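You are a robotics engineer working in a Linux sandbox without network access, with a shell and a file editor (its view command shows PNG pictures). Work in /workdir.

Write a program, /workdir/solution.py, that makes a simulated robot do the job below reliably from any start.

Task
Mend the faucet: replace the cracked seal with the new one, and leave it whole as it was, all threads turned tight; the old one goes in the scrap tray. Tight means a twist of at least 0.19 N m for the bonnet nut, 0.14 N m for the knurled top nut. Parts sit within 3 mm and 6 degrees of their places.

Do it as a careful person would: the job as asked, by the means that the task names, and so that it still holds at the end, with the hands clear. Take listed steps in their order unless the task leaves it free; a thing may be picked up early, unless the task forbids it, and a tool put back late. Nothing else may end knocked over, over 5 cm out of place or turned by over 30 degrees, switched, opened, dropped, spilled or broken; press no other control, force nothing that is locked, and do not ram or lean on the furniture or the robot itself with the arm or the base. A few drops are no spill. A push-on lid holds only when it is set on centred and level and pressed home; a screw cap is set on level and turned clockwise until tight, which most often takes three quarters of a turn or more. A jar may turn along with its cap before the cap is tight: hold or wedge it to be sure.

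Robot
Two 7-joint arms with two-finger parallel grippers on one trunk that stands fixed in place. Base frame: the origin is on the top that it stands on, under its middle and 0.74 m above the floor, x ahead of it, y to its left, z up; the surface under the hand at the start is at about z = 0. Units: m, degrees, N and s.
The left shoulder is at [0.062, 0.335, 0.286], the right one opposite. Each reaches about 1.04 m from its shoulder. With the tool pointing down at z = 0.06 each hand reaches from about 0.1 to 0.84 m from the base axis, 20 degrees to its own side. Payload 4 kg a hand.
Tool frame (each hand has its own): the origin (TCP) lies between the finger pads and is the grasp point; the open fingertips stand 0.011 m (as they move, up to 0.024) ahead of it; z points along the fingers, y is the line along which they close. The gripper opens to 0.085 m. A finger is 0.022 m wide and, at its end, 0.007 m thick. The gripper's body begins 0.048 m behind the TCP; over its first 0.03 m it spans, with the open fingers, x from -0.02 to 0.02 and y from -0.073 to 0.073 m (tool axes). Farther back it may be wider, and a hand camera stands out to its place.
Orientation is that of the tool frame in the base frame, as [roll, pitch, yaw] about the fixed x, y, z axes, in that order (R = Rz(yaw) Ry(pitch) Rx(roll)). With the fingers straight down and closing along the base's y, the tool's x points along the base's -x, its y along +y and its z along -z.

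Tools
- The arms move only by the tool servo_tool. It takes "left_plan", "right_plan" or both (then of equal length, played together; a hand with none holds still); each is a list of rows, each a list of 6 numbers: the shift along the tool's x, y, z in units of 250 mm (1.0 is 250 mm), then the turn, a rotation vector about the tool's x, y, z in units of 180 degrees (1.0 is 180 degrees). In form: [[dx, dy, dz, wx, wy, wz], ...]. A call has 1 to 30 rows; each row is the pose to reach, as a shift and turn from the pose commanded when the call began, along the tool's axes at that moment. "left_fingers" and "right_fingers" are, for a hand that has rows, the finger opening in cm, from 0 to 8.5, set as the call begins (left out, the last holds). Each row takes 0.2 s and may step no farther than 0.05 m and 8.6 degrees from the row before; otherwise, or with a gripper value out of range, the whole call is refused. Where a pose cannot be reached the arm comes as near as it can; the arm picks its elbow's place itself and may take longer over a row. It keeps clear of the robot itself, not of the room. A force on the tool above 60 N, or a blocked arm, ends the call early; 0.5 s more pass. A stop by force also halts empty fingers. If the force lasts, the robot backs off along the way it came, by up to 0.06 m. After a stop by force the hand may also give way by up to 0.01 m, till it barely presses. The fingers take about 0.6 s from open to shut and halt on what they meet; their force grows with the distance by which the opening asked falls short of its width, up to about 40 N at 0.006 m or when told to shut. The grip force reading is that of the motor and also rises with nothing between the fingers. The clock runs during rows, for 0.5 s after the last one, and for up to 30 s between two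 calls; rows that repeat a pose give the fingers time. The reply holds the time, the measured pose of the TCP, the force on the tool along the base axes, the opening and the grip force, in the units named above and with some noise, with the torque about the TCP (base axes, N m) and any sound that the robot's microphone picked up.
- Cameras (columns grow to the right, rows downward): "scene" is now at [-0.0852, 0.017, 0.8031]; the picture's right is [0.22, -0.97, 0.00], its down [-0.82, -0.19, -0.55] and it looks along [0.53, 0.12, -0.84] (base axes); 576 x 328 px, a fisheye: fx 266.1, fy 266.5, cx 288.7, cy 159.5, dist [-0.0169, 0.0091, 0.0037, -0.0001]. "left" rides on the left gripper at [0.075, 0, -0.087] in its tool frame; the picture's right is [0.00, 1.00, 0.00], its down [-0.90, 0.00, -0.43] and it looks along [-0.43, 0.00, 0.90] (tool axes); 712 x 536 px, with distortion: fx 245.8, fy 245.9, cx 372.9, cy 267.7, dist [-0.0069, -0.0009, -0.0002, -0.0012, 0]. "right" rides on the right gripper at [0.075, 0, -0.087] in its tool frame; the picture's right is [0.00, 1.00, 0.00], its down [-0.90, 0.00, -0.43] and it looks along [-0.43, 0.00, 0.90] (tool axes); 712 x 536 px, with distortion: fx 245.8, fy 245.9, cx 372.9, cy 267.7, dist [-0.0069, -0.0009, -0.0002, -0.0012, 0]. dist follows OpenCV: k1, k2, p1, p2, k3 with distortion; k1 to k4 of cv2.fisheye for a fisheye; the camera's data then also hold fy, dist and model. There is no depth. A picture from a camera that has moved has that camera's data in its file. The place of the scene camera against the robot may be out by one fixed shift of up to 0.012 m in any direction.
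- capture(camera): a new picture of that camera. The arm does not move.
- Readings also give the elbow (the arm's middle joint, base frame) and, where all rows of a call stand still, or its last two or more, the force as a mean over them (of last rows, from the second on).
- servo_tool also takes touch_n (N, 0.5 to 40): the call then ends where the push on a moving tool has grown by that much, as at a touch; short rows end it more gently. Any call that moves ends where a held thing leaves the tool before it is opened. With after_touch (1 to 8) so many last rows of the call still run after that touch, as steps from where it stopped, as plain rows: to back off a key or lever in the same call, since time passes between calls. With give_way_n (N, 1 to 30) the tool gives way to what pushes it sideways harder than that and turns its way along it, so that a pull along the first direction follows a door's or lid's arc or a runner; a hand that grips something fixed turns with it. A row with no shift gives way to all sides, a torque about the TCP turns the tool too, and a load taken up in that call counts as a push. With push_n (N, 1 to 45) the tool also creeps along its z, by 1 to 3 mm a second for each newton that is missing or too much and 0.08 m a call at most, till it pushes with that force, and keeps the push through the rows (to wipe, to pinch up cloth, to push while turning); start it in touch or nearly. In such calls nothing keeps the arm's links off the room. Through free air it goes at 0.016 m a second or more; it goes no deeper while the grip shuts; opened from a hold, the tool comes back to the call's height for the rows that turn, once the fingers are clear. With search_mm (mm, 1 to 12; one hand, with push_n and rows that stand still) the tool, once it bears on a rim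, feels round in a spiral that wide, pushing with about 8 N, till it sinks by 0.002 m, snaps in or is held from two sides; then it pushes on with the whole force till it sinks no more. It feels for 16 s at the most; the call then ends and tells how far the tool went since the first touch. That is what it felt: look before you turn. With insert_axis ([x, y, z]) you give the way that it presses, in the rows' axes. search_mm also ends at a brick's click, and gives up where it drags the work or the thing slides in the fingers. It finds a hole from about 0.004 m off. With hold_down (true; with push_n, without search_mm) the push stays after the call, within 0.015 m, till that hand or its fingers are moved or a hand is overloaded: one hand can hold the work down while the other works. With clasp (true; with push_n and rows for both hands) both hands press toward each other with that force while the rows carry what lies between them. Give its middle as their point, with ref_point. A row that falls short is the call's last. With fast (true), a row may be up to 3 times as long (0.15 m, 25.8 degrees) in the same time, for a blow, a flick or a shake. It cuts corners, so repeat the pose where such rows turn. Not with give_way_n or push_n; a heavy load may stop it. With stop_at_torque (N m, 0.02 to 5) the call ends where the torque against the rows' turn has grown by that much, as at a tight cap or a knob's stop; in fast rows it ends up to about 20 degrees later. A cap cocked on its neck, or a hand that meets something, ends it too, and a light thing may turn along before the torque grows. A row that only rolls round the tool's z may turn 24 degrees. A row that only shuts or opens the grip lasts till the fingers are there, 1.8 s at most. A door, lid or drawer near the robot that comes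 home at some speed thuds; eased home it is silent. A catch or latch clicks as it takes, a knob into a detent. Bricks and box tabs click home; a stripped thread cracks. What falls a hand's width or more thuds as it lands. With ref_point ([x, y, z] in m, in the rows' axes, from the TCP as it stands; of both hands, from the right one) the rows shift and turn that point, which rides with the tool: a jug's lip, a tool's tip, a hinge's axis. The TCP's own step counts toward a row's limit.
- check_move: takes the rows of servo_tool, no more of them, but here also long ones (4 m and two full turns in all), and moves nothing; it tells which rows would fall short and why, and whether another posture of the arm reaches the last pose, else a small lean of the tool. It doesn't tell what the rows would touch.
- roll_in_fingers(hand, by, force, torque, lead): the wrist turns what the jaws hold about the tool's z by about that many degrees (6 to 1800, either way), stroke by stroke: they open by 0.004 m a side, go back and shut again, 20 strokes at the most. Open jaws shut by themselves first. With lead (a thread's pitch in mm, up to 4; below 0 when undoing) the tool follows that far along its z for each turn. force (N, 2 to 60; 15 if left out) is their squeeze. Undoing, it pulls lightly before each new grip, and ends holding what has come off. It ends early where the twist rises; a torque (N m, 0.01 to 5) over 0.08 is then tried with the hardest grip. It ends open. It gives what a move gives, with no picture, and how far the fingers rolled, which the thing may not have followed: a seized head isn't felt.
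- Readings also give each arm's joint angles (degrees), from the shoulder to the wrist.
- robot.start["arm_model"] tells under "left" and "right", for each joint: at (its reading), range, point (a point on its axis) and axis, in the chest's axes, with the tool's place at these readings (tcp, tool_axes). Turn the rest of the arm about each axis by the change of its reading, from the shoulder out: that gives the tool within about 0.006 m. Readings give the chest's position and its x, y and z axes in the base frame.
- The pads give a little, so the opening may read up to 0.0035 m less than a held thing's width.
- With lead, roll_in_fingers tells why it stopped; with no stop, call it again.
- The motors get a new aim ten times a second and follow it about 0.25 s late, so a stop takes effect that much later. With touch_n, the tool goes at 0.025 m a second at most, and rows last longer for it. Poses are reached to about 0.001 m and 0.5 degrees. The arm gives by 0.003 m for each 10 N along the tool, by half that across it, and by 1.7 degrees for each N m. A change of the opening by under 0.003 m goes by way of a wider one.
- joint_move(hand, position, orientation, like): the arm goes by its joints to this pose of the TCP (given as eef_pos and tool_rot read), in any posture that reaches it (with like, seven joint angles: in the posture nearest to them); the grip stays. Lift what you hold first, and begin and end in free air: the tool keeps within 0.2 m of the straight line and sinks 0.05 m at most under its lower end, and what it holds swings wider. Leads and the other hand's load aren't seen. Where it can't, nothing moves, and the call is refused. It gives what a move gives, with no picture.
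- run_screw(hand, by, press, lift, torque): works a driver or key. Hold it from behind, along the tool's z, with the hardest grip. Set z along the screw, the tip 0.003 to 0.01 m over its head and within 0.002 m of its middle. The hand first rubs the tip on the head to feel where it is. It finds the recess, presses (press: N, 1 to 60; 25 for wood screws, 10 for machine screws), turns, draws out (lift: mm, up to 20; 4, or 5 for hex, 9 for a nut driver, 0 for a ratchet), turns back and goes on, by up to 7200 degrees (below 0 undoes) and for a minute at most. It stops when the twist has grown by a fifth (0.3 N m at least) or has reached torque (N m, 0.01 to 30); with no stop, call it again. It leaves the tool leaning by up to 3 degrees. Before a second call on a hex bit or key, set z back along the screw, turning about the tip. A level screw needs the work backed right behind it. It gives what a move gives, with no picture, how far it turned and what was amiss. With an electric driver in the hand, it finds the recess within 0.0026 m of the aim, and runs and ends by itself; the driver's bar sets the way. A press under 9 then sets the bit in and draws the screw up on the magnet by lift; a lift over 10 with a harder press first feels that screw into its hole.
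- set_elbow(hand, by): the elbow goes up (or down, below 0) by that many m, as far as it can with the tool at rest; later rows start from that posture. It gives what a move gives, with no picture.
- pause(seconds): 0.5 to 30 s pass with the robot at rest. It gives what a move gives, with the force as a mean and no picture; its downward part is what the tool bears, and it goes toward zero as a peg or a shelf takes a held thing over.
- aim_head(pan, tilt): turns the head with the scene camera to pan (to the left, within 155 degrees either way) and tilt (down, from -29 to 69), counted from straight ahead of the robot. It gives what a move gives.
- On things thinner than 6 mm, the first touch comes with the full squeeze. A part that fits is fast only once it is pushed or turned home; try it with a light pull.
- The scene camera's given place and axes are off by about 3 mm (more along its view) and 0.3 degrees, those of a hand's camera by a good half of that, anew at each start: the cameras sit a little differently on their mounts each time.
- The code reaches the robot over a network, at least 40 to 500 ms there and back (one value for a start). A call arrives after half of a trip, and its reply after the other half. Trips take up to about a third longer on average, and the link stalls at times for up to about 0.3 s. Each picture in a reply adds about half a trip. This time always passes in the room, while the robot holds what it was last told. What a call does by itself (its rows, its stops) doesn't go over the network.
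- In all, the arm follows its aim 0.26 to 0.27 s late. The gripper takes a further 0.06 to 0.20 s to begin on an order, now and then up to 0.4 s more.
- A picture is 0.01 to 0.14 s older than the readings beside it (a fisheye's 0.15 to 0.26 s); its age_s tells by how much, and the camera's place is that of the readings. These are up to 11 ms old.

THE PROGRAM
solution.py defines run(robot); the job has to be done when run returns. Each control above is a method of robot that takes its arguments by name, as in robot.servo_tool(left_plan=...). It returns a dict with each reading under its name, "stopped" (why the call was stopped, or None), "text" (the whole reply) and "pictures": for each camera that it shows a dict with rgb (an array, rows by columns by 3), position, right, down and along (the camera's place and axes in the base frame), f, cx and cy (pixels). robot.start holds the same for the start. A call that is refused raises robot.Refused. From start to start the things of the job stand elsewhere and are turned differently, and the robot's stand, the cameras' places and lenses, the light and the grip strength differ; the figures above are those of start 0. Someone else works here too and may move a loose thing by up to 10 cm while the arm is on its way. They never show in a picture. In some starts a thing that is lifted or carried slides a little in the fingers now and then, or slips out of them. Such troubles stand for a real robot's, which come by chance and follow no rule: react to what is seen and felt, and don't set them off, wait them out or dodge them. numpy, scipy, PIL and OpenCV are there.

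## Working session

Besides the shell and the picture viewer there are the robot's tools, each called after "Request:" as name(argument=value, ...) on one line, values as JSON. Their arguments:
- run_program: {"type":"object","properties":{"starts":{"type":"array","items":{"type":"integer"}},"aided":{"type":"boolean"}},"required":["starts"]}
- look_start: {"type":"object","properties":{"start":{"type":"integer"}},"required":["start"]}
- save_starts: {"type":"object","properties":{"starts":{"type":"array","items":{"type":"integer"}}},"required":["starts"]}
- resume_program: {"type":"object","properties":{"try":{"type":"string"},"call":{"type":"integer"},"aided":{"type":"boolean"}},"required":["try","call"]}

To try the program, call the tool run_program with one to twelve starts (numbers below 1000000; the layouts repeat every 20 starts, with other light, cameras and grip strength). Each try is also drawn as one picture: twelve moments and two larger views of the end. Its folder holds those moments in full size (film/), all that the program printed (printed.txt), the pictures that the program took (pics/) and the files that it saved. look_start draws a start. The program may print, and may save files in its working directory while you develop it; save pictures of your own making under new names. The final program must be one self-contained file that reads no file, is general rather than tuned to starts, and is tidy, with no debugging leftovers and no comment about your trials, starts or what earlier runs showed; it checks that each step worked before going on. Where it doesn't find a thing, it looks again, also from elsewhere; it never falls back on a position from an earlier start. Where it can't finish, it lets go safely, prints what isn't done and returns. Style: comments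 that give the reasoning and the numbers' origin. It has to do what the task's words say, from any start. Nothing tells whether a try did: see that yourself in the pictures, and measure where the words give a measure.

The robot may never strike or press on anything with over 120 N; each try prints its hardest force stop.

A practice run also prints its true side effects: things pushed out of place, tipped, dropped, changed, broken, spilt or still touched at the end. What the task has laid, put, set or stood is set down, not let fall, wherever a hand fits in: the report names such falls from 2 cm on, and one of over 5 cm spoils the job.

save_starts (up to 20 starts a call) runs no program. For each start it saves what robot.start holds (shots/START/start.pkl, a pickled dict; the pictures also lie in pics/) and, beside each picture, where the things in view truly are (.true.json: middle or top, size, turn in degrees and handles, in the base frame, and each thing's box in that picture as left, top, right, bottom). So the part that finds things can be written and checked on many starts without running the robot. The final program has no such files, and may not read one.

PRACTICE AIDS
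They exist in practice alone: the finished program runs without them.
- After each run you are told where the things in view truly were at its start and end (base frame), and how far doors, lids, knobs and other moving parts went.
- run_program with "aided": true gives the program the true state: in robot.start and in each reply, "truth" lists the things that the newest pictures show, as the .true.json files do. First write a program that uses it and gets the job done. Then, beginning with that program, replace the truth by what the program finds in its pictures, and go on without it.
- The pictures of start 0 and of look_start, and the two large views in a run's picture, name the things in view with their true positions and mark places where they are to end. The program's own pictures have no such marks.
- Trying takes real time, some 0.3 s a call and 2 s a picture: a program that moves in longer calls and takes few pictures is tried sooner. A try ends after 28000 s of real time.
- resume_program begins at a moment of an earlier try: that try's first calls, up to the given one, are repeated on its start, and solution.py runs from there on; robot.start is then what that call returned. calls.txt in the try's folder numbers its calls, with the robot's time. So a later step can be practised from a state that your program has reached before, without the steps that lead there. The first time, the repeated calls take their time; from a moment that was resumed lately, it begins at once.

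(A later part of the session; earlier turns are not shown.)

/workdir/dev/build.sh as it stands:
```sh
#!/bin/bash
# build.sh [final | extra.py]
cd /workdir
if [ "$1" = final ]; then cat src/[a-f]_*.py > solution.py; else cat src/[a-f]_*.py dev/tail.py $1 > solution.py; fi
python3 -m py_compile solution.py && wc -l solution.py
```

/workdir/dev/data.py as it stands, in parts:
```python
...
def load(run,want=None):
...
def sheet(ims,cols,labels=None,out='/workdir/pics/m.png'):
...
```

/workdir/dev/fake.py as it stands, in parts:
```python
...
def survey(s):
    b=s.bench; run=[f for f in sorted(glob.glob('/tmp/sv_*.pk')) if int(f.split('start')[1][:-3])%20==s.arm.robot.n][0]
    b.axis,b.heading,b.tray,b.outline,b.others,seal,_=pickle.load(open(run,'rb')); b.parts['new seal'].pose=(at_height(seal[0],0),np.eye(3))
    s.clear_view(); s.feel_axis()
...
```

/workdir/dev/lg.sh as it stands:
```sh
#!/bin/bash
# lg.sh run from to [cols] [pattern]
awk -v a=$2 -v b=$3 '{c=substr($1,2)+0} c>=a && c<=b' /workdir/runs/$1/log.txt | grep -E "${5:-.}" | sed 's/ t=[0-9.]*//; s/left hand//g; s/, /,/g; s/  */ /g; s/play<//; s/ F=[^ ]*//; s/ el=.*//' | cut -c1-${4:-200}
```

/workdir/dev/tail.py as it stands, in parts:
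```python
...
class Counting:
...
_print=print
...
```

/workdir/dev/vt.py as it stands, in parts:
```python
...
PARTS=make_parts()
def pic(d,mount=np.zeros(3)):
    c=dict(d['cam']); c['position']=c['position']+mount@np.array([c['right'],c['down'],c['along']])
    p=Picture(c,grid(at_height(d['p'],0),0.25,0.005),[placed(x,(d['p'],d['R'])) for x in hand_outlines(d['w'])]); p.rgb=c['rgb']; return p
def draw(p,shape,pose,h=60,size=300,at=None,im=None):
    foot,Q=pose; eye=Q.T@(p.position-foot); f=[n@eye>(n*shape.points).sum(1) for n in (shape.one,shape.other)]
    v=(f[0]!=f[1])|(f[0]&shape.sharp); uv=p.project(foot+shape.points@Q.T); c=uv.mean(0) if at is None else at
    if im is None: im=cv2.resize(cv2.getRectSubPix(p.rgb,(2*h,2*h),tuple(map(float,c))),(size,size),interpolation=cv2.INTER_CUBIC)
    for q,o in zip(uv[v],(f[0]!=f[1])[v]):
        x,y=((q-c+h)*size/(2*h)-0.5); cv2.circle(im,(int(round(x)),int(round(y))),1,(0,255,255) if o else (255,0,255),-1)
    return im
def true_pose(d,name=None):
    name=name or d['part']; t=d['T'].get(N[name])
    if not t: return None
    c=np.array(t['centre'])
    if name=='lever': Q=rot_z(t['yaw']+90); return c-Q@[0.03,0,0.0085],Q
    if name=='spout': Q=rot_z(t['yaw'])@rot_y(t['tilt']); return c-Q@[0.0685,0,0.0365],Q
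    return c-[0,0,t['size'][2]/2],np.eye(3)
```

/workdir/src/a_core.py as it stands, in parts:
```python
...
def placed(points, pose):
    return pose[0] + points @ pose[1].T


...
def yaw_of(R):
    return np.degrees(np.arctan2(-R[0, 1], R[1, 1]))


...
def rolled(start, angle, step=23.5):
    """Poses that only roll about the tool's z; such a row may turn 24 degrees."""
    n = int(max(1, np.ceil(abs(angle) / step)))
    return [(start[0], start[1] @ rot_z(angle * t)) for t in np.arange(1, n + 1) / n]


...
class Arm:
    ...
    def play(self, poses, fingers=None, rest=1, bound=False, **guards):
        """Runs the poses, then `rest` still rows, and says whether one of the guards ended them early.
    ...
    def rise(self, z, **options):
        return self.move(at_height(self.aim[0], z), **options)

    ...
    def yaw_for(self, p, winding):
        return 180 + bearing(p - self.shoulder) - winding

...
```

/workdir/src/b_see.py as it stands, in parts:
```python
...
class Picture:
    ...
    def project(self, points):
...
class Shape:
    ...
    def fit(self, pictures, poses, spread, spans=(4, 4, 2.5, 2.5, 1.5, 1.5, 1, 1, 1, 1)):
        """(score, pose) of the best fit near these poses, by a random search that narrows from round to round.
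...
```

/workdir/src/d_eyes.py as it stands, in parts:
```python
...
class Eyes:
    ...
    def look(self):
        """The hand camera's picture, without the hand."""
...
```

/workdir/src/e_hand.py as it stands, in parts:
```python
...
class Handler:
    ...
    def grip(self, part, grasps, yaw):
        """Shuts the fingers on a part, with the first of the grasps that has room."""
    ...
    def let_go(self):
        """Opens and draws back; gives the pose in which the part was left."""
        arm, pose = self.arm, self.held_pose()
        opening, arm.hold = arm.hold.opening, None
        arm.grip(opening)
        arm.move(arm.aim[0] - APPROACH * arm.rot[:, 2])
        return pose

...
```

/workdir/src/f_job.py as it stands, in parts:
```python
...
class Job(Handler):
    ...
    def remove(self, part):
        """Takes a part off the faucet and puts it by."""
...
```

```bash
cd /workdir; dev/lg.sh 021_start55 166 288 230 | grep -v "set_elbow\|PIC.*views"; echo; dev/lg.sh 021_start43 180 260 200 | grep -v "set_elbow\|PIC.*views"
```

```text
c166 < let_go = ([762.5,59.5,6.0] [x105.2 sl0]) | p=[744.0,125.8,66.6] w=28.2 J7=90
c166 > scrap cracked seal | p=[744.0,125.8,66.6] w=28.2 J7=90
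c174 < grip cracked seal 270 = None ([650.4,60.8,9.0] [x-90.2 sl0]) lean 38 yaw -90 work True | p=[650.6,64.5,34.5] w=47.9 J7=-54
c179 PIC 12 look<is_bare<park<stow<fetch ERR [0.4,0.9,-0.2] true [0.652,0.301,0.168] yaw -179.0 tilt 0 | p=[652.4,305.6,188.3] w=47.9 J7=-51
c179 < is_bare = True | p=[652.4,305.6,188.3] w=47.9 J7=-51
c179 > set_down Plan(([650.2,300.8,0.0] [x-90.1 sl0]) hand yaw -90 lean 38 back 0.0) | p=[652.4,305.6,188.3] w=47.9 J7=-51
c184 < let_go = ([650.7,301.3,-0.0] [x-90.1 sl0]) | p=[652.2,324.7,49.9] w=56.5 J7=-40
c189 PIC 13 look<confirm<confirm<grip<fetch | p=[642.1,300.2,97.1] w=64.1 J7=-8
c189 < confirm cracked seal SC 0.86 off [-0.4,-0.3,0.0] ERR [-0.7,-0.0,0.0] true [0.651,0.301,0.005] yaw -179.0 tilt 0 | p=[642.1,300.2,97.1] w=64.1 J7=-8
c192 PRINT put the cracked seal in the tray: the fingers do not get round it | p=[642.9,301.4,24.7] w=0.0 J7=-8
c192 > regroup cracked seal | p=[642.9,301.4,24.7] w=0.0 J7=-8
c197 > scrap cracked seal | p=[643.4,301.6,190.1] w=64.3 J7=-4
c197 > search cracked seal | p=[643.4,301.6,190.1] w=64.3 J7=-4
c203 < find cracked seal [650.7,301.3,0.0] 0.247 = (0.883 ([714.7,298.0,0.0] [x20.5 sl0])) SC 1.15 1.29 1.30 0.86 0.88 0.92 ERR [-1.3,1.0,-0.0] true [0.716,0.297,0.005] yaw 180.0 tilt 0 | p=[652.0,301.4,190.3] w=85.4 J7=94
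c209 PIC 17 look<confirm<confirm<grip<fetch | p=[708.0,301.1,96.2] w=64.2 J7=48
c209 < confirm cracked seal SC 0.91 off [0.9,-0.8,0.0] ERR [-0.4,0.2,-0.0] true [0.716,0.297,0.005] yaw 180.0 tilt 0 | p=[708.0,301.1,96.2] w=64.2 J7=48
c212 < grip cracked seal 162.2 = None ([715.0,297.2,0.0] [x162.1 sl0]) lean 45 yaw 162 work False | p=[709.6,299.0,24.8] w=46.9 J7=51
c217 PIC 18 look<scrap ERR [-0.0,0.5,1.1] true [0.919,0.059,0.167] yaw -165.0 tilt 4 | p=[913.3,59.4,187.9] w=46.5 J7=-14
c217 < find_tray [919.0,60.2,0.0] 0.2 = True SC 0.80([906.3,64.9,0.0] [x-37.6 sl0]) | p=[913.3,59.4,187.9] w=46.5 J7=-14
c220 PIC 19 look<scrap ERR [-0.8,0.3,1.3] true [0.906,0.063,0.169] yaw 165.0 tilt 3 | p=[900.2,66.2,190.1] w=46.5 J7=31
c220 < find_tray [906.3,64.9,0.0] 0.2 = True SC 1.04([921.2,59.6,0.0] [x178.4 sl0]) | p=[900.2,66.2,190.1] w=46.5 J7=31
c223 PIC 20 look<scrap ERR [-0.7,0.6,1.0] true [0.921,0.058,0.169] yaw -165.0 tilt 3 | p=[914.6,58.6,189.8] w=46.5 J7=-15
c223 < find_tray [921.2,59.6,0.0] 0.2 = True SC 0.82([907.8,61.6,0.0] [x145.5 sl0]) | p=[914.6,58.6,189.8] w=46.5 J7=-15
c223 PRINT put the cracked seal in the tray: the tray is not where it was | p=[914.6,58.6,189.8] w=46.5 J7=-15
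c223 > regroup cracked seal | p=[914.6,58.6,189.8] w=46.5 J7=-15
c227 PIC 21 look<is_bare<park<stow<regroup ERR [0.3,0.9,1.4] true [0.649,0.3,0.169] yaw 106.0 tilt 3 | p=[649.3,306.7,190.2] w=46.5 J7=91
c227 < is_bare = True | p=[649.3,306.7,190.2] w=46.5 J7=91
c227 > set_down Plan(([650.2,300.8,0.0] [x90.0 sl0]) hand yaw 90 lean 45 back 0.0) | p=[649.3,306.7,190.2] w=46.5 J7=91
c232 < let_go = ([650.9,300.7,2.6] [x90.1 sl0]) | p=[650.7,328.8,49.8] w=56.5 J7=100
c235 > scrap cracked seal | p=[649.3,329.9,191.2] w=56.5 J7=11
c241 PIC 22 look<confirm<confirm<grip<fetch | p=[642.3,300.5,97.7] w=64.4 J7=24
c241 < confirm cracked seal SC 0.83 off [-0.9,0.4,0.0] ERR [-0.0,1.1,0.0] true [0.65,0.3,0.005] yaw 106.0 tilt 0 | p=[642.3,300.5,97.7] w=64.4 J7=24
c244 < grip cracked seal 162.1 = None ([650.4,300.0,0.0] [x177.1 sl0]) lean 45 yaw 177 work False | p=[642.4,300.4,25.7] w=46.5 J7=24
c249 PIC 23 look<scrap ERR [1.0,-0.9,6.2] true [0.903,0.062,0.161] yaw 75.0 tilt 1 | p=[897.1,65.1,187.9] w=46.5 J7=31
c249 < find_tray [907.8,61.6,0.0] 0.2 = True SC 1.06([917.7,59.6,0.0] [x177.7 sl0]) | p=[897.1,65.1,187.9] w=46.5 J7=31
c252 PIC 24 look<scrap ERR [0.6,-0.0,6.0] true [0.918,0.059,0.163] yaw 105.0 tilt 1 | p=[910.7,59.0,189.7] w=46.5 J7=-14
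c252 < find_tray [917.7,59.6,0.0] 0.2 = True SC 0.80([905.2,52.9,0.0] [x-134.3 sl0]) | p=[910.7,59.0,189.7] w=46.5 J7=-14
c254 !! servo_tool travel<hop<scrap heard: thud | stopped in row 4 (): the held thing left the tool; the commanded pose is now the measured one
c254 PRINT put the cracked seal in the tray: it has slipped out of the fingers | p=[905.9,61.4,188.8] w=0.0 J7=6
c254 > regroup cracked seal | p=[905.9,61.4,188.8] w=0.0 J7=6
c259 > scrap cracked seal | p=[688.8,129.1,221.8] w=64.3 J7=7
c259 > search cracked seal | p=[688.8,129.1,221.8] w=64.3 J7=7
c265 < find cracked seal [905.9,61.4,0.0] 0.247 = (0.9604 ([986.3,58.3,8.4] [x103.4 sl53])) SC 0.82 0.83 1.06 0.80 0.73 1.02 ERR [13.6,-6.3,-13.6] true [0.969,0.066,0.025] yaw 67.0 tilt 133 | p=[701.0,128.1,189.9] w=85.5 J7=-109
c271 < find cracked seal [982.6,59.7,0.0] 0.1 = (0.7542 ([991.6,54.9,4.6] [x26.3 sl31])) SC 1.06 0.80 0.73 1.02 0.68 0.81 ERR [21.5,-8.8,-16.1] true [0.969,0.066,0.025] yaw 67.0 tilt 133 | p=[704.4,142.6,189.8] w=85.5 J7=112
c273 PRINT put the cracked seal in the tray: the hand has no room at it | p=[704.4,142.6,189.8] w=85.5 J7=112
c273 > regroup cracked seal | p=[704.4,142.6,189.8] w=85.5 J7=112
c278 > scrap cracked seal | p=[695.2,146.1,222.8] w=85.5 J7=4
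c278 > search cracked seal | p=[695.2,146.1,222.8] w=85.5 J7=4
c284 < find cracked seal [991.6,54.9,0.0] 0.247 = (0.7645 ([987.9,56.6,7.7] [x51.6 sl34])) SC 0.73 1.02 0.68 0.81 0.69 0.82 ERR [17.6,-6.9,-13.2] true [0.969,0.066,0.025] yaw 67.0 tilt 133 | p=[705.0,141.5,189.1] w=85.5 J7=-109
c286 PRINT put the cracked seal in the tray: the hand has no room at it | p=[705.0,141.5,189.1] w=85.5 J7=-109
c286 > regroup cracked seal | p=[705.0,141.5,189.1] w=85.5 J7=-109

c183 < let_go = ([485.3,256.2,-0.1] [x-90.1 sl0]) | p=[485.2,280.4,51.2] w=57.9 J7=-19
c188 PIC 13 look<confirm<confirm<grip<fetch | p=[479.3,262.7,98.3] w=63.8 J7=39
c188 < confirm cracked seal SC 0.92 off [0.2,0.1,0.0] ERR [0.4,1.3,0.0] true [0.485,0.255,0.005] yaw 180.0 tilt 0 | p=[479.3,262.7,98.3] w=63.8 J7=39
c191 < grip cracked seal 162.3 = None ([485.4,256.2,0.0] [x132.4 sl0]) lean 45 yaw 132 work False | p=[480.3,261.8,25.1] w=46.8 J7=46
c196 PIC 14 look<scrap ERR [-1.0,-0.3,-0.2] true [0.923,0.062,0.17] yaw -133.0 tilt 0 | p=[914.5,61.7,189.9] w=46.8 J7=-32
c196 < find_tray [920.8,60.8,0.0] 0.2 = True SC 0.86([915.7,57.5,0.0] [x-16.9 sl0]) | p=[914.5,61.7,189.9] w=46.8 J7=-32
c199 PIC 15 look<scrap ERR [-0.3,0.1,0.2] true [0.916,0.057,0.169] yaw -148.0 tilt 0 | p=[908.4,59.1,189.3] w=46.8 J7=-11
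c199 < find_tray [915.7,57.5,0.0] 0.2 = True SC 0.85([908.5,50.4,0.0] [x-138.7 sl0]) | p=[908.4,59.1,189.3] w=46.8 J7=-11
c202 PIC 16 look<scrap ERR [-0.2,-0.1,-0.0] true [0.908,0.051,0.169] yaw -163.0 tilt 0 | p=[901.3,54.6,189.1] w=46.8 J7=8
c202 < find_tray [908.5,50.4,0.0] 0.2 = True SC 1.00([921.6,58.6,0.0] [x-179.8 sl0]) | p=[901.3,54.6,189.1] w=46.8 J7=8
c202 PRINT put the cracked seal in the tray: the tray is not where it was | p=[901.3,54.6,189.1] w=46.8 J7=8
c202 > regroup cracked seal | p=[901.3,54.6,189.1] w=46.8 J7=8
c206 PIC 17 look<is_bare<park<stow<regroup ERR [-1.1,-0.9,0.1] true [0.486,0.256,0.17] yaw -103.0 tilt 0 | p=[478.4,251.4,190.2] w=46.8 J7=-99
c206 < is_bare = True | p=[478.4,251.4,190.2] w=46.8 J7=-99
c206 > set_down Plan(([485.3,256.2,0.0] [x-150.0 sl0]) hand yaw -150 lean 45 back 0.0) | p=[478.4,251.4,190.2] w=46.8 J7=-99
c211 < let_go = ([485.0,255.4,0.0] [x-149.8 sl0]) | p=[458.5,240.4,48.5] w=56.3 J7=-109
c214 > scrap cracked seal | p=[459.4,240.9,189.5] w=56.3 J7=2
c220 PIC 18 look<confirm<confirm<grip<fetch | p=[477.6,262.2,97.3] w=64.6 J7=98
c220 < confirm cracked seal SC 0.87 off [0.8,1.0,0.0] ERR [-0.2,0.5,-0.0] true [0.486,0.256,0.005] yaw -103.0 tilt 0 | p=[477.6,262.2,97.3] w=64.6 J7=98
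c223 < grip cracked seal 162.2 = None ([485.3,255.9,0.0] [x132.2 sl0]) lean 45 yaw 132 work False | p=[479.4,262.5,23.9] w=47.6 J7=103
c228 PIC 19 look<scrap ERR [-0.8,-0.0,0.8] true [0.921,0.057,0.171] yaw -55.0 tilt 0 | p=[911.3,57.1,190.7] w=47.6 J7=-17
c228 < find_tray [921.6,58.6,0.0] 0.2 = True SC 0.94([919.0,57.0,0.0] [x176.6 sl0]) | p=[911.3,57.1,190.7] w=47.6 J7=-17
c228 > set_down Plan(([921.6,58.6,4.0] [x179.9 sl0]) hand yaw 180 lean 45 back 0.8) | p=[911.3,57.1,190.7] w=47.6 J7=-17
c233 < let_go = ([922.4,57.6,4.3] [x179.9 sl0]) | p=[890.8,57.2,51.3] w=56.4 J7=-18
c235 PIC 20 look<confirm<confirm<scrap | p=[890.0,59.1,91.3] w=56.4 J7=-17
c235 < confirm cracked seal SC 0.93 off [-0.9,0.8,0.0] ERR [-1.6,1.4,0.0] true [0.923,0.057,0.009] yaw -54.0 tilt 0 | p=[890.0,59.1,91.3] w=56.4 J7=-17
c235 > install new seal | p=[890.0,59.1,91.3] w=56.4 J7=-17
c241 PIC 21 look<confirm<confirm<grip<fetch | p=[620.0,-31.7,96.8] w=64.4 J7=70
c241 < confirm new seal SC 1.05 off [0.3,-0.6,0.0] ERR [0.4,1.1,-0.0] true [0.624,-0.03,0.005] yaw 77.0 tilt 0 | p=[620.0,-31.7,96.8] w=64.4 J7=70
c244 < grip new seal -90.08 = None ([624.4,-29.0,0.0] [x15.0 sl0]) lean 38 yaw 15 work True | p=[619.9,-30.1,24.5] w=47.9 J7=61
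c250 PIC 22 look<slide<slide_on<install ERR [0.1,0.4,-0.5] true [0.65,0.06,0.151] yaw -28.0 tilt 0 | p=[650.2,65.0,170.0] w=47.9 J7=-67
c250 < slide new seal ([650.1,60.4,145.5] [x-90.2 sl0]) = 5.204e-18 | p=[650.2,65.0,170.0] w=47.9 J7=-67
c254 < feel_into [650.3,61.2,0.0] [x-90.1 sl0] 0.069 6 = None foot [650.2,60.8,72.3] taps 2 | p=[650.4,65.6,96.8] w=47.9 J7=-60
c257 < slide_on new seal [x-90.1 sl0] 0.009 = None foot ([650.4,59.7,8.5] [x-90.4 sl0]) | p=[650.5,64.5,33.0] w=47.9 J7=-55
c259 < let_go = ([650.4,59.7,8.5] [x-90.4 sl0]) | p=[650.8,84.2,58.6] w=56.7 J7=-56
c259 > install spout | p=[650.8,84.2,58.6] w=56.7 J7=-56
```

```bash
cd /workdir; for s in 22 26 30 35 34 43 55 56; do echo == $s; grep -h "tighten\|thread_holds\|feel_into\|< slide \|PRINT" runs/021_start$s/log.txt | sed 's/, /,/g; s/ t=[0-9.]*//; s/ J7.*//; s/| p=[^ ]*//; s/\[x[^]]*\]//; s/= None//' | sed -E 's/feel_into \[[^]]*\]/fi/; s/(slide [a-z ]*)\(.*\)/\1/; s/  */ /g' | cut -c1-110 | grep -v "taps [123] \|slide .* = \(-\?0.00[012]\|-\?0.00[01]5\|5.2\)" | head -22; done; cat dev/vt.py dev/data.py
```

```text
== 22
c57 < thread_holds = False F=[-0.6,0.2,-0.2] w=23.7
c121 < thread_holds = False F=[-0.5,0.3,-1.5] w=48.3
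c166 PRINT take off the spout: the hand has no room at it F=[0.8,0.5,-0.5] w=55.5
c330 PRINT put on the bonnet nut: it has slipped out of the fingers F=[-0.4,-0.1,0.4] w=0.3
c357 PRINT put on the bonnet nut: the fingers do not get round it F=[0.2,-0.3,0.7] w=0.0
c368 PRINT put on the bonnet nut: the pose is out of reach F=[-0.5,0.3,1.1] w=85.3
c379 PRINT put on the bonnet nut: the pose is out of reach F=[0.2,0.1,-0.5] w=85.3
c390 PRINT put on the bonnet nut: the pose is out of reach F=[0.5,-0.5,0.9] w=85.3
c401 PRINT put on the bonnet nut: the pose is out of reach F=[1.1,0.3,-0.6] w=85.3
c412 PRINT put on the bonnet nut: the pose is out of reach F=[-0.5,0.6,-0.4] w=85.3
c419 PRINT put on the bonnet nut: the pose is out of reach F=[-0.3,0.7,-1.2] w=85.3
c430 PRINT put on the bonnet nut: the pose is out of reach F=[0.0,-0.3,-0.5] w=85.3
c441 PRINT put on the bonnet nut: the pose is out of reach F=[-0.5,0.0,-0.5] w=85.3
c452 PRINT put on the bonnet nut: the pose is out of reach F=[0.6,-0.1,0.5] w=85.3
c463 PRINT put on the bonnet nut: the pose is out of reach F=[0.4,-0.4,-1.2] w=85.3
c469 PRINT Stopped,as it went wrong 12 times. Not done: put on the bonnet nut; put on the dome; put on the lev
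== 26
c57 < thread_holds = False F=[0.6,0.2,0.7] w=23.3
c121 < thread_holds = False F=[0.7,-0.1,-0.9] w=48.6
c281 < thread_holds = True F=[6.0,-3.7,-6.1] w=48.3
c301 < tighten bonnet nut = True T 0.82 F=[3.0,-0.6,-0.3] w=48.3
c360 < slide top nut = 0.0035 F=[0.5,1.4,-0.3] w=23.9
c364 < thread_holds = True F=[4.9,-1.1,-6.2] w=23.5
c388 < tighten top nut = True T 0.33 F=[0.3,0.7,0.3] w=23.6
c392 PRINT The faucet has its new seal and is whole again; the cracked seal lies in the tray. F=[0.2,-0.5,0.5]
== 30
c59 < thread_holds = False F=[-0.4,0.6,-0.6] w=24.1
c123 < thread_holds = False F=[0.1,-0.3,-0.9] w=49.7
c217 < fi 0.069 6 foot [500.3,57.2,71.7] taps 5 F=[-1.2,0.1,-0.1] w=46.0
c221 PRINT put on the new seal: it does not slide down to its seat F=[0.9,0.8,0.4] w=46.0
c274 < slide spout = 0.003 F=[-0.9,-0.3,-2.3] w=18.8
c322 < slide bonnet nut = 0.0045 F=[0.6,0.1,-0.7] w=49.8
c326 < thread_holds = True F=[2.2,-2.8,-7.4] w=49.3
c336 < tighten bonnet nut = False T 0.0 F=[0.0,-0.2,0.3] w=48.4
c354 < tighten bonnet nut = True T 0.89 F=[1.2,-3.5,0.3] w=48.7
c411 < slide top nut = 0.003 F=[-0.2,0.3,0.0] w=23.9
c415 < thread_holds = True F=[-1.3,1.9,-4.7] w=23.7
c440 < tighten top nut = True T 0.27 F=[1.5,0.9,-0.7] w=23.6
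c444 PRINT The faucet has its new seal and is whole again; the cracked seal lies in the tray. F=[-0.1,0.7,0.0]
== 35
c57 < thread_holds = False F=[-0.1,-0.2,-0.6] w=23.8
c121 < thread_holds = False F=[-0.1,0.7,-0.9] w=48.5
c213 PRINT put on the new seal: the fingers do not get round it F=[0.6,0.4,0.1] w=0.1
c316 < thread_holds = False F=[2.4,3.2,-3.3] w=48.6
c316 PRINT put on the bonnet nut: it does not take its thread F=[2.4,3.2,-3.3] w=48.6
c319 PRINT put on the bonnet nut: stopped in row 3 (left hand): the arm was blocked; the commanded pose is now
c322 PRINT put on the bonnet nut: stopped in row 3 (left hand): the arm was blocked; the commanded pose is now
c325 PRINT put on the bonnet nut: stopped in row 3 (left hand): the arm was blocked; the commanded pose is now
c328 PRINT put on the bonnet nut: stopped in row 3 (left hand): the arm was blocked; the commanded pose is now
c331 PRINT put on the bonnet nut: stopped in row 3 (left hand): the arm was blocked; the commanded pose is now
c334 PRINT put on the bonnet nut: it has slipped out of the fingers F=[-1.6,0.1,4.3] w=10.0
c357 PRINT put on the bonnet nut: the fingers do not get round it F=[0.1,0.5,4.7] w=19.8
c373 PRINT put on the bonnet nut: the fingers do not get round it F=[-1.4,0.7,-0.1] w=66.0
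c385 PRINT put on the bonnet nut: the hand has no room at it F=[-0.2,0.2,-0.7] w=85.0
c397 PRINT put on the bonnet nut: the hand has no room at it F=[-0.1,-0.3,0.0] w=85.0
c414 PRINT put on the bonnet nut: the fingers do not get round it F=[0.2,0.5,-0.4] w=2.8
c420 PRINT Stopped,as it went wrong 12 times. Not done: put on the bonnet nut; put on the dome; put on the lev
== 34
c57 < thread_holds = False F=[0.7,0.2,-0.3] w=23.7
c121 < thread_holds = False F=[-0.1,1.2,-0.5] w=48.7
c276 < thread_holds = True F=[5.3,-2.6,-6.9] w=48.2
c296 < tighten bonnet nut = True T 0.59 F=[-0.1,-1.0,-0.3] w=48.5
c360 < thread_holds = True F=[2.4,-2.0,-5.8] w=23.4
c384 < tighten top nut = True T 0.34 F=[-0.2,-0.6,-0.5] w=23.5
c388 PRINT The faucet has its new seal and is whole again; the cracked seal lies in the tray. F=[-0.4,-0.2,0.5
== 43
c57 < thread_holds = False F=[-0.2,-0.2,-0.7] w=23.5
c121 < thread_holds = False F=[0.2,-0.8,-1.4] w=48.3
c202 PRINT put the cracked seal in the tray: the tray is not where it was F=[0.8,-0.7,-1.0] w=46.8
c329 < thread_holds = True F=[-1.4,-2.9,-8.4] w=48.2
c337 < tighten bonnet nut = False T 0.01 F=[0.1,-0.2,0.0] w=49.6
c357 < tighten bonnet nut = True T 0.56 F=[0.2,-0.9,-0.1] w=49.9
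c386 < fi 0.087 6 foot [649.2,61.2,87.1] taps 6 F=[2.8,-0.5,-0.2] w=48.0
c412 < fi 0.109 6 foot [650.7,58.1,112.0] taps 4 F=[-0.8,0.8,2.8] w=23.2
c436 < thread_holds = True F=[-0.1,-3.1,-3.7] w=23.6
c460 < tighten top nut = True T 0.3 F=[0.2,0.2,-0.2] w=23.7
c464 PRINT The faucet has its new seal and is whole again; the cracked seal lies in the tray. F=[0.3,1.5,-1.4]
== 55
c57 < thread_holds = False F=[0.2,1.3,-0.6] w=23.6
c121 < thread_holds = False F=[0.9,0.5,-0.9] w=48.3
c192 PRINT put the cracked seal in the tray: the fingers do not get round it F=[0.6,-0.3,0.9] w=0.0
c223 PRINT put the cracked seal in the tray: the tray is not where it was F=[0.8,0.0,-0.3] w=46.5
c254 PRINT put the cracked seal in the tray: it has slipped out of the fingers F=[0.2,1.2,0.0] w=0.0
c273 PRINT put the cracked seal in the tray: the hand has no room at it F=[0.2,0.8,0.3] w=85.5
c286 PRINT put the cracked seal in the tray: the hand has no room at it F=[-0.5,-0.3,-0.4] w=85.5
c299 PRINT put the cracked seal in the tray: the hand has no room at it F=[-0.3,-0.5,0.3] w=85.5
c312 PRINT put the cracked seal in the tray: the hand has no room at it F=[0.7,0.9,1.3] w=85.5
c325 PRINT put the cracked seal in the tray: the hand has no room at it F=[0.2,1.0,0.3] w=85.5
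c338 PRINT put the cracked seal in the tray: the hand has no room at it F=[-0.2,0.5,-0.3] w=85.5
c351 PRINT put the cracked seal in the tray: the hand has no room at it F=[0.0,0.5,0.9] w=85.5
c364 PRINT put the cracked seal in the tray: the hand has no room at it F=[-0.6,-0.6,0.6] w=85.5
c377 PRINT put the cracked seal in the tray: the hand has no room at it F=[0.0,0.2,-0.3] w=85.5
c383 PRINT Stopped,as it went wrong 12 times. Not done: put the cracked seal in the tray; put on the new seal;
== 56
c57 < thread_holds = False F=[0.0,-0.5,-0.4] w=23.7
c121 < thread_holds = False F=[-0.1,0.2,-1.4] w=48.4
c258 PRINT put on the glide ring: it does not slide down to its seat F=[-5.0,1.8,11.9] w=46.9
c310 < thread_holds = True F=[5.1,-4.2,-6.1] w=48.4
c330 < tighten bonnet nut = True T 0.83 F=[-0.1,-0.2,2.3] w=48.3
c392 < thread_holds = True F=[6.1,-2.1,-7.3] w=23.6
c417 < tighten top nut = True T 0.32 F=[-1.8,-2.4,0.5] w=23.8
c421 PRINT The faucet has its new seal and is whole again; the cracked seal lies in the tray. F=[0.5,-0.1,1.1]
import sys,os,time,pickle,glob; sys.path.insert(0,'/workdir/dev')
from data import load, sheet
for _f in sorted(glob.glob('/workdir/src/[a-f]_*.py')):
    exec(open(_f).read())
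N={'top nut':'knurled top nut','lever':'faucet lever','dome':'dome trim','bonnet nut':'bonnet nut','glide ring':'glide ring','spout':'swivel spout','cracked seal':'cracked seal','new seal':'new seal'}
RUNS=sorted(os.path.basename(p) for p in glob.glob('/workdir/runs/01[56]_*'))
PARTS=make_parts()
def pic(d,mount=np.zeros(3)):
    c=dict(d['cam']); c['position']=c['position']+mount@np.array([c['right'],c['down'],c['along']])
    p=Picture(c,grid(at_height(d['p'],0),0.25,0.005),[placed(x,(d['p'],d['R'])) for x in hand_outlines(d['w'])]); p.rgb=c['rgb']; return p
def draw(p,shape,pose,h=60,size=300,at=None,im=None):
    foot,Q=pose; eye=Q.T@(p.position-foot); f=[n@eye>(n*shape.points).sum(1) for n in (shape.one,shape.other)]
    v=(f[0]!=f[1])|(f[0]&shape.sharp); uv=p.project(foot+shape.points@Q.T); c=uv.mean(0) if at is None else at
    if im is None: im=cv2.resize(cv2.getRectSubPix(p.rgb,(2*h,2*h),tuple(map(float,c))),(size,size),interpolation=cv2.INTER_CUBIC)
    for q,o in zip(uv[v],(f[0]!=f[1])[v]):
        x,y=((q-c+h)*size/(2*h)-0.5); cv2.circle(im,(int(round(x)),int(round(y))),1,(0,255,255) if o else (255,0,255),-1)
    return im
def true_pose(d,name=None):
    name=name or d['part']; t=d['T'].get(N[name])
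    if not t: return None
    c=np.array(t['centre'])
    if name=='lever': Q=rot_z(t['yaw']+90); return c-Q@[0.03,0,0.0085],Q
    if name=='spout': Q=rot_z(t['yaw'])@rot_y(t['tilt']); return c-Q@[0.0685,0,0.0365],Q
    return c-[0,0,t['size'][2]/2],np.eye(3)
import pickle, cv2, numpy as np, glob, os
from PIL import Image, ImageDraw
def load(run,want=None):
    p=f'/workdir/runs/{run}/data.pk'
    if os.path.exists(p+'l'): D=pickle.load(open(p+'l','rb'))
    else:
        D=[]; f=open(p+'s','rb')
        while True:
            try: D.append(pickle.load(f))
            except EOFError: break
    D=[d for d in D if want is None or want(d)]
    for d in D:
        c=d['cam']; c['rgb']=cv2.imdecode(np.frombuffer(c['rgb'],np.uint8),1); d['run']=run
        for k in ('position','right','down','along','dist'): c[k]=np.array(c[k],float)
        d['T']={}
        for t in d.get('truth') or []: d['T'].setdefault(t['name'],{}).update(t)
    return D
def sheet(ims,cols,labels=None,out='/workdir/pics/m.png'):
    w=max(i.shape[1] for i in ims); h=max(i.shape[0] for i in ims)
    S=Image.new('RGB',(w*cols,h*((len(ims)+cols-1)//cols)))
    for k,a in enumerate(ims):
        a=Image.fromarray(np.ascontiguousarray(a))
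        if labels: ImageDraw.Draw(a).text((3,3),str(labels[k]),fill=(255,255,0))
        S.paste(a,((k%cols)*w,(k//cols)*h))
    S.save(out)
```

```bash
cd /workdir; cat > /tmp/v1.py <<'E'
exec(open('/workdir/dev/vt.py').read())
ims=[];lab=[]
for run,ns in(('021_start22',(22,23,24,25)),('021_start35',(30,31,32,28))):
    for d in load(run,lambda d:d['n'] in ns):
        p=pic(d,d['mount']); tp=true_pose(d,'bonnet nut')
        sh=PARTS['bonnet nut'].shape
        sc,pose=sh.fit([p],tp,np.array([0.002,0.002,0,0,0,0]))
        h=60 if d['p'][2]>0.15 else 110
        ims.append(draw(p,sh,pose,h,260)); lab.append(f"{d['n']} {sc:.2f}")
        uv=p.project(placed(sh.points,pose)).mean(0)
        y=cv2.resize(cv2.getRectSubPix((255*p.looks['yellow']).astype(np.uint8),(2*h,2*h),tuple(map(float,uv))),(260,260))
        ims.append(np.dstack([y]*3)); lab.append('')
sheet(ims,4,lab)
E
python3 /tmp/v1.py; sed -n '312,320p' runs/021_start35/calls.txt | cut -c1-300
```

```text
312 692.5 s capture
313 696.2 s servo_tool
314 698.6 s servo_tool
315 705.3 s servo_tool
316 706.8 s servo_tool
317 707.9 s servo_tool
318 709.0 s check_move
319 710.5 s servo_tool
320 711.7 s servo_tool
```

View /workdir/pics/m.png

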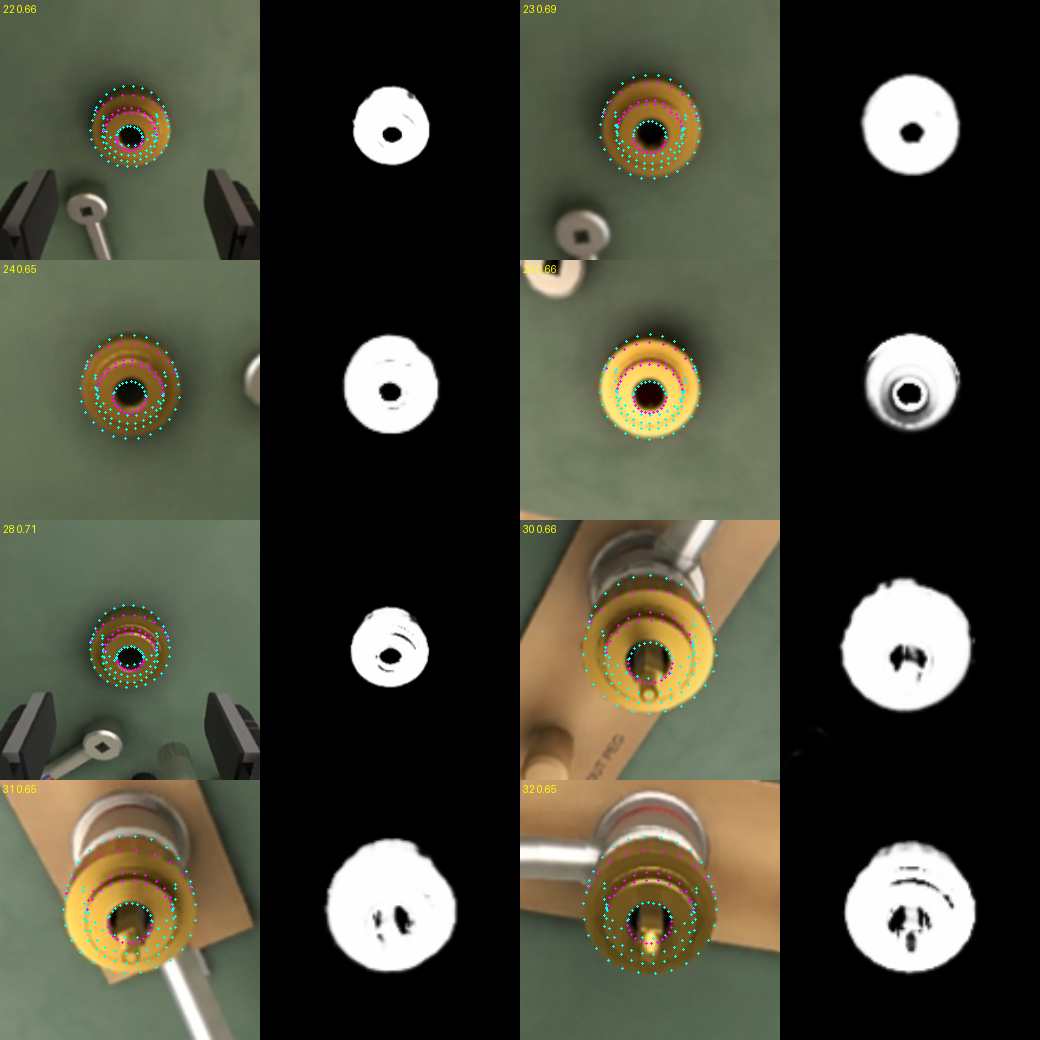

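```bash
cd /workdir; cat > /tmp/t_pull.py <<'E'
def run(robot):
    SAVE[0]=False
    job=Job(Counting(robot)); arm=job.arm; b=job.bench
    job.survey()
    nut=b.parts['top nut']; lever=b.parts['lever']
    for wind in (90,-100):
        job.grip(nut,nut.work_grasps,arm.yaw_for(b.axis,wind))
        z0=arm.aim[0][2]; out=[f'{1000*(arm.pos[2]-z0):.1f}/{arm.force[2]}']
        for k in (2,4,6,8,0,-2,4,0):
            arm.rise(z0+k/1000,rest=3,bound=True); out.append(f'{k}:{1000*(arm.pos[2]-z0):.1f}/{arm.force[2]}')
        _print('steps',*out)
        t=arm.rise(z0+0.012,step=0.002,bound=True,touch_n=6); _print('touch6',t,f'{1000*(arm.pos[2]-z0):.1f}',arm.force)
        arm.rise(z0,bound=True)
        t=arm.rise(z0+0.009,bound=True,touch_n=15); _print('touch15',t,f'{1000*(arm.pos[2]-z0):.1f}',arm.force)
        arm.rise(z0,bound=True)
        job.let_go()
    job.remove(nut)
    job.grip(lever,lever.work_grasps,0)
    def show(tag):
        job.eyes.look(); t=TRUTH.get('faucet lever',{})
        _print(tag,'hand',round(yaw_of(arm.rot),1),'T',arm.torque[2],'lever',t.get('yaw'),'w',arm.width)
    show(0)
    for k in (4,4,4,-12,-4,-4,-4,12):
        arm.play(rolled(arm.aim,k),rest=3,bound=True); show(k)
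    job.let_go()
E
dev/build.sh /tmp/t_pull.py
```

```text
1591 solution.py
```

Request:
run_program(starts=[35,0], aided=true)

```text
start 35: the program ran to its end; ended at 287 s after 132 calls; force stops 0; side effects: none; picture: runs/022_start35/film.png
truly, at the start (base frame, m): new seal middle [0.505, 0.179, 0.005], turned 93.0 degrees; swivel spout middle [0.581, 0.06, 0.055], turned -180.0 degrees; glide ring middle [0.649, 0.06, 0.059], turned -180.0 degrees; dome trim middle [0.65, 0.06, 0.094], turned 180.0 degrees; faucet lever middle [0.65, 0.03, 0.111], turned 180.0 degrees; bonnet nut middle [0.65, 0.06, 0.079], turned -180.0 degrees; knurled top nut middle [0.65, 0.06, 0.129], turned -180.0 degrees; cracked seal middle [0.65, 0.06, 0.014], turned 180.0 degrees; scrap tray top [0.92, 0.06, 0.004], turned -180.0 degrees; faucet leaflet middle [0.621, -0.302, 0.133], turned -170.0 degrees
truly, at the end (base frame, m): new seal middle [0.505, 0.179, 0.005], turned 93.0 degrees; swivel spout middle [0.581, 0.06, 0.055], turned -180.0 degrees; glide ring middle [0.649, 0.06, 0.059], turned -180.0 degrees; dome trim middle [0.65, 0.06, 0.094], turned -180.0 degrees; faucet lever middle [0.65, 0.03, 0.11], turned -180.0 degrees; bonnet nut middle [0.65, 0.06, 0.079], turned -180.0 degrees; knurled top nut middle [0.53, -0.016, 0.009], turned -14.0 degrees; cracked seal middle [0.65, 0.06, 0.014], turned 180.0 degrees; scrap tray top [0.92, 0.06, 0.004], turned -180.0 degrees; scrap tray middle [0.92, 0.06, 0.013], turned -180.0 degrees; faucet leaflet middle [0.621, -0.302, 0.133], turned -170.0 degrees
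steps -0.4/-0.2 2:-0.4/-5.9 4:-0.3/-9.7 6:-0.3/-13.1 8:-0.3/-15.9 0:-0.3/0.3 -2:-0.3/-0.6 4:-0.2/-7.4 0:-0.3/-0.7
touch6 True -0.3 [-0.6  2.1  0.3]
touch15 False -0.3 [ -0.1   0.1 -13.6]
steps 0.4/0.4 2:0.4/-1.6 4:0.4/-7.5 6:0.4/-12.0 8:0.4/-14.8 0:0.4/0.5 -2:0.4/4.6 4:0.4/-7.8 0:0.4/0.9
touch6 True 0.4 [-0.4  0.5 -0.1]
touch15 False 0.4 [  5.7  -4.9 -12.5]
0 hand 89.9 T 0.01 lever 180.0 w 0.0231
4 hand 86.3 T 0.0 lever 176.0 w 0.0231
4 hand 82.2 T 0.15 lever 172.0 w 0.0231
4 hand 79.0 T 0.42 lever 169.0 w 0.0231
-12 hand 90.2 T -0.02 lever -180.0 w 0.0231
-4 hand 93.9 T -0.01 lever -176.0 w 0.0231
-4 hand 97.5 T -0.16 lever -172.0 w 0.0231
-4 hand 101.1 T -0.47 lever -169.0 w 0.0231
12 hand 90.1 T 0.01 lever 180.0 w 0.0231

start 0: the program ran to its end; ended at 288 s after 134 calls; force stops 0; side effects: none; picture: runs/022_start0/film.png
truly, at the start (base frame, m): new seal middle [0.381, 0.265, 0.005], turned 137.0 degrees; swivel spout middle [0.431, 0.06, 0.055], turned -180.0 degrees; glide ring middle [0.499, 0.06, 0.059], turned -180.0 degrees; dome trim middle [0.5, 0.06, 0.094], turned -180.0 degrees; faucet lever middle [0.5, 0.03, 0.111], turned -180.0 degrees; bonnet nut middle [0.5, 0.06, 0.079], turned -180.0 degrees; knurled top nut middle [0.5, 0.06, 0.129], turned -180.0 degrees; cracked seal middle [0.5, 0.06, 0.014], turned -180.0 degrees; scrap tray top [0.77, 0.06, 0.004], turned -180.0 degrees; faucet leaflet middle [0.591, -0.294, 0.133], turned -161.0 degrees
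truly, at the end (base frame, m): new seal middle [0.381, 0.265, 0.005], turned 137.0 degrees; swivel spout middle [0.431, 0.06, 0.055], turned -180.0 degrees; glide ring middle [0.499, 0.06, 0.059], turned -180.0 degrees; dome trim middle [0.5, 0.06, 0.094], turned -180.0 degrees; faucet lever middle [0.5, 0.03, 0.11], turned -180.0 degrees; bonnet nut middle [0.5, 0.06, 0.079], turned -180.0 degrees; knurled top nut middle [0.441, -0.029, 0.009], turned 148.0 degrees; cracked seal middle [0.5, 0.06, 0.014], turned -180.0 degrees; scrap tray top [0.77, 0.06, 0.004], turned -180.0 degrees; scrap tray middle [0.77, 0.06, 0.013], turned -180.0 degrees; faucet leaflet middle [0.591, -0.294, 0.133], turned -161.0 degrees
steps -0.1/0.2 2:-0.1/-4.5 4:-0.0/-7.2 6:-0.0/-12.1 8:-0.0/-14.6 0:-0.0/1.2 -2:-0.1/3.0 4:-0.0/-7.5 0:-0.0/0.3
touch6 True -0.0 [0.8 0.8 1.1]
touch15 True -0.0 [ 1.  -0.2  0.5]
steps -0.3/1.2 2:-0.3/-4.2 4:-0.3/-9.1 6:-0.3/-11.7 8:-0.3/-16.0 0:-0.3/0.4 -2:-0.3/2.0 4:-0.3/-9.2 0:-0.3/1.2
touch6 True -0.3 [ 0.6  0.6 -0.5]
touch15 True -0.3 [ 0.8  0.6 -0.7]
0 hand 90.0 T -0.02 lever -180.0 w 0.0235
4 hand 86.3 T 0.0 lever 176.0 w 0.0235
4 hand 82.4 T 0.19 lever 172.0 w 0.0235
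4 hand 78.8 T 0.49 lever 169.0 w 0.0235
-12 hand 90.1 T 0.01 lever -180.0 w 0.0235
-4 hand 94.0 T -0.02 lever -176.0 w 0.0235
-4 hand 97.5 T -0.18 lever -172.0 w 0.0235
-4 hand 101.1 T -0.44 lever -169.0 w 0.0235
12 hand 90.0 T -0.02 lever 180.0 w 0.0235
```

```bash
cd /workdir; awk '{c=substr($1,2)+0} c>=236 && c<=290' runs/021_start56/log.txt | sed 's/, /,/g; s/ t=[0-9.]*//; s/ J7.*//' | cut -c1-200; echo;  awk '{c=substr($1,2)+0} c>=195 && c<=255' runs/021_start30/log.txt | sed 's/, /,/g; s/ t=[0-9.]*//; s/ J7.*//' | cut -c1-200; sed -n '248,259p' runs/021_start56/calls.txt | tr '\n' ' '
```

```text
c241 PIC 18 look<confirm<confirm<grip<fetch | p=[604.8,338.9,99.6] F=[-0.1,-0.1,-0.2] w=63.2
c241 < confirm glide ring SC 0.93 off [-0.5,-1.2,0.0] ERR [-0.8,-0.6,-0.5] true [0.605,0.334,0.006] yaw 179.0 tilt 0 | p=[604.8,338.9,99.6] F=[-0.1,-0.1,-0.2] w=63.2
c244 < grip glide ring -90.17 = None ([605.0,334.0,0.0] [x-90.0 sl0]) lean 38 yaw -90 work True | p=[605.1,338.2,27.2] F=[1.0,0.5,0.2] w=46.9
c250 PIC 19 look<slide<slide_on<install ERR [-0.4,0.1,-0.6] true [0.65,0.11,0.152] yaw 149.0 tilt 0 | p=[651.8,113.7,173.1] F=[-0.8,0.1,0.2] w=46.9
c250 < slide glide ring ([649.6,110.1,145.9] [x-120.4 sl0]) = 5.204e-18 | p=[651.8,113.7,173.1] F=[-0.8,0.1,0.2] w=46.9
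c254 < feel_into [650.1,110.2,0.0] [x-120.2 sl0] 0.069 6 = None foot [651.0,111.5,72.4] taps 2 | p=[653.0,115.2,99.6] F=[-0.8,-0.2,3.5] w=46.9
c258 PRINT put on the glide ring: it does not slide down to its seat | p=[652.9,114.3,93.1] F=[-5.0,1.8,11.9] w=46.9
c258 > regroup glide ring | p=[652.9,114.3,93.1] F=[-5.0,1.8,11.9] w=46.9
c263 PIC 20 look<is_bare<park<stow<regroup ERR [0.2,-0.2,-0.7] true [0.484,0.187,0.167] yaw 149.0 tilt 14 | p=[486.2,190.5,188.0] F=[0.3,0.3,0.0] w=46.9
c263 < is_bare  = True | p=[486.2,190.5,188.0] F=[0.3,0.3,0.0] w=46.9
c263 > set_down Plan(([485.1,185.2,0.0] [x-120.2 sl0]) hand yaw -120 lean 38 back 0.0) | p=[486.2,190.5,188.0] F=[0.3,0.3,0.0] w=46.9
c268 < let_go  = ([485.8,183.6,-0.5] [x-120.4 sl0]) | p=[497.6,204.3,52.8] F=[-0.9,0.6,0.1] w=55.5
c271 !! set_elbow relax<regroup left hand out of reach,approached as far as the arm can: row 1
c271 > install glide ring | p=[498.0,205.1,188.8] F=[0.1,-0.5,-1.2] w=55.5
c276 PIC 21 look<confirm<confirm<grip<fetch | p=[485.1,186.8,97.8] F=[-0.7,-0.1,-0.3] w=62.9
c276 < confirm glide ring SC 0.95 off [-0.3,-0.7,0.0] ERR [-0.5,-1.1,-0.5] true [0.486,0.184,0.006] yaw 149.0 tilt 0 | p=[485.1,186.8,97.8] F=[-0.7,-0.1,-0.3] w=62.9
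c279 < grip glide ring -90.17 = None ([485.9,183.2,0.0] [x-90.2 sl0]) lean 38 yaw -90 work True | p=[485.9,186.9,26.5] F=[-0.2,0.1,0.1] w=47.0
c285 PIC 22 look<slide<slide_on<install ERR [0.7,0.3,-0.2] true [0.65,0.111,0.152] yaw 179.0 tilt 0 | p=[648.9,114.4,172.8] F=[-0.3,-0.3,-0.8] w=47.0
c285 < slide glide ring ([650.7,111.3,146.3] [x-60.1 sl0]) = 5.204e-18 | p=[648.9,114.4,172.8] F=[-0.3,-0.3,-0.8] w=47.0
c287 < feel_into [650.1,110.2,0.0] [x-60.2 sl0] 0.069 6 = None foot [650.7,110.5,70.6] taps 1 | p=[648.9,113.6,97.1] F=[0.2,0.3,0.3] w=47.0
c289 < slide_on glide ring [x-60.2 sl0] 0.053 = None foot ([650.6,109.9,53.4] [x-60.1 sl0]) | p=[648.7,113.1,79.9] F=[1.0,-0.4,3.2] w=47.0

c198 PIC 14 look<confirm<confirm<grip<fetch | p=[358.2,125.1,97.3] F=[0.0,-0.5,-0.6] w=63.9
c198 < confirm new seal SC 1.12 off [-2.8,-0.5,0.0] ERR [-1.7,-0.2,0.0] true [0.354,0.123,0.005] yaw 105.0 tilt 0 | p=[358.2,125.1,97.3] F=[0.0,-0.5,-0.6] w=63.9
c201 < grip new seal -90.16 = None ([352.4,122.6,0.0] [x-150.0 sl0]) lean 38 yaw -150 work True | p=[357.3,125.5,26.1] F=[-0.1,0.4,0.7] w=46.0
c207 PIC 15 look<slide<slide_on<install ERR [-0.3,-2.0,-0.1] true [0.5,0.063,0.149] yaw 165.0 tilt 0 | p=[499.8,66.6,170.0] F=[-0.7,-0.3,0.1] w=46.0
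c207 < slide new seal ([499.7,61.0,143.9] [x-90.2 sl0]) = 0.0015 | p=[499.8,66.6,170.0] F=[-0.7,-0.3,0.1] w=46.0
c217 < feel_into [500.2,60.1,0.0] [x-90.2 sl0] 0.069 6 = None foot [500.3,57.2,71.7] taps 5 | p=[500.4,63.0,97.8] F=[-1.2,0.1,-0.1] w=46.0
c221 PRINT put on the new seal: it does not slide down to its seat | p=[500.3,62.6,88.0] F=[0.9,0.8,0.4] w=46.0
c221 > regroup new seal | p=[500.3,62.6,88.0] F=[0.9,0.8,0.4] w=46.0
c226 PIC 16 look<is_bare<park<stow<regroup ERR [-2.4,-1.5,-1.2] true [0.368,0.137,0.17] yaw 105.0 tilt 2 | p=[370.5,138.4,189.9] F=[0.7,-0.3,0.0] w=46.0
c226 < is_bare  = True | p=[370.5,138.4,189.9] F=[0.7,-0.3,0.0] w=46.0
c226 > set_down Plan(([365.2,135.1,0.0] [x-150.2 sl0]) hand yaw -150 lean 38 back 0.0) | p=[370.5,138.4,189.9] F=[0.7,-0.3,0.0] w=46.0
c231 < let_go  = ([365.2,135.5,-0.8] [x-150.4 sl0]) | p=[386.6,149.5,50.9] F=[-0.1,-1.2,1.0] w=55.1
c234 !! set_elbow relax<regroup left hand out of reach,approached as far as the arm can: row 1
c234 > install new seal | p=[387.2,148.4,189.5] F=[0.2,0.2,-0.5] w=55.1
c239 PIC 17 look<confirm<confirm<grip<fetch | p=[369.9,139.9,97.7] F=[0.1,0.9,-0.1] w=64.4
c239 < confirm new seal SC 1.12 off [-0.1,0.9,0.0] ERR [-1.9,-0.6,-0.0] true [0.367,0.137,0.005] yaw 105.0 tilt 0 | p=[369.9,139.9,97.7] F=[0.1,0.9,-0.1] w=64.4
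c242 < grip new seal -90.16 = None ([364.8,136.5,0.0] [x-150.1 sl0]) lean 38 yaw -150 work True | p=[367.8,138.3,27.4] F=[-0.9,0.4,0.1] w=46.3
c248 PIC 18 look<slide<slide_on<install ERR [-0.0,-1.6,-1.2] true [0.501,0.061,0.151] yaw 165.0 tilt 0 | p=[501.0,62.7,172.2] F=[-0.2,0.4,0.1] w=46.3
c248 < slide new seal ([500.9,59.4,144.8] [x-90.3 sl0]) = 0.0005 | p=[501.0,62.7,172.2] F=[-0.2,0.4,0.1] w=46.3
c250 < feel_into [500.2,60.1,0.0] [x-90.2 sl0] 0.069 6 = None foot [500.0,58.9,68.9] taps 1 | p=[500.0,62.3,96.3] F=[1.2,-3.0,1.1] w=46.3
c254 < slide_on new seal [x-90.2 sl0] 0.009 = None foot ([499.4,57.7,8.5] [x-90.4 sl0]) | p=[499.5,61.2,35.9] F=[1.0,-0.4,6.6] w=46.3
248 535.4 s servo_tool 249 536.5 s servo_tool 250 536.6 s capture 251 540.2 s servo_tool 252 542.4 s servo_tool 253 543.4 s servo_tool 254 545.2 s servo_tool 255 546.5 s servo_tool 256 547.7 s servo_tool 257 548.9 s servo_tool 258 550.0 s servo_tool 259 551.8 s servo_tool 
```

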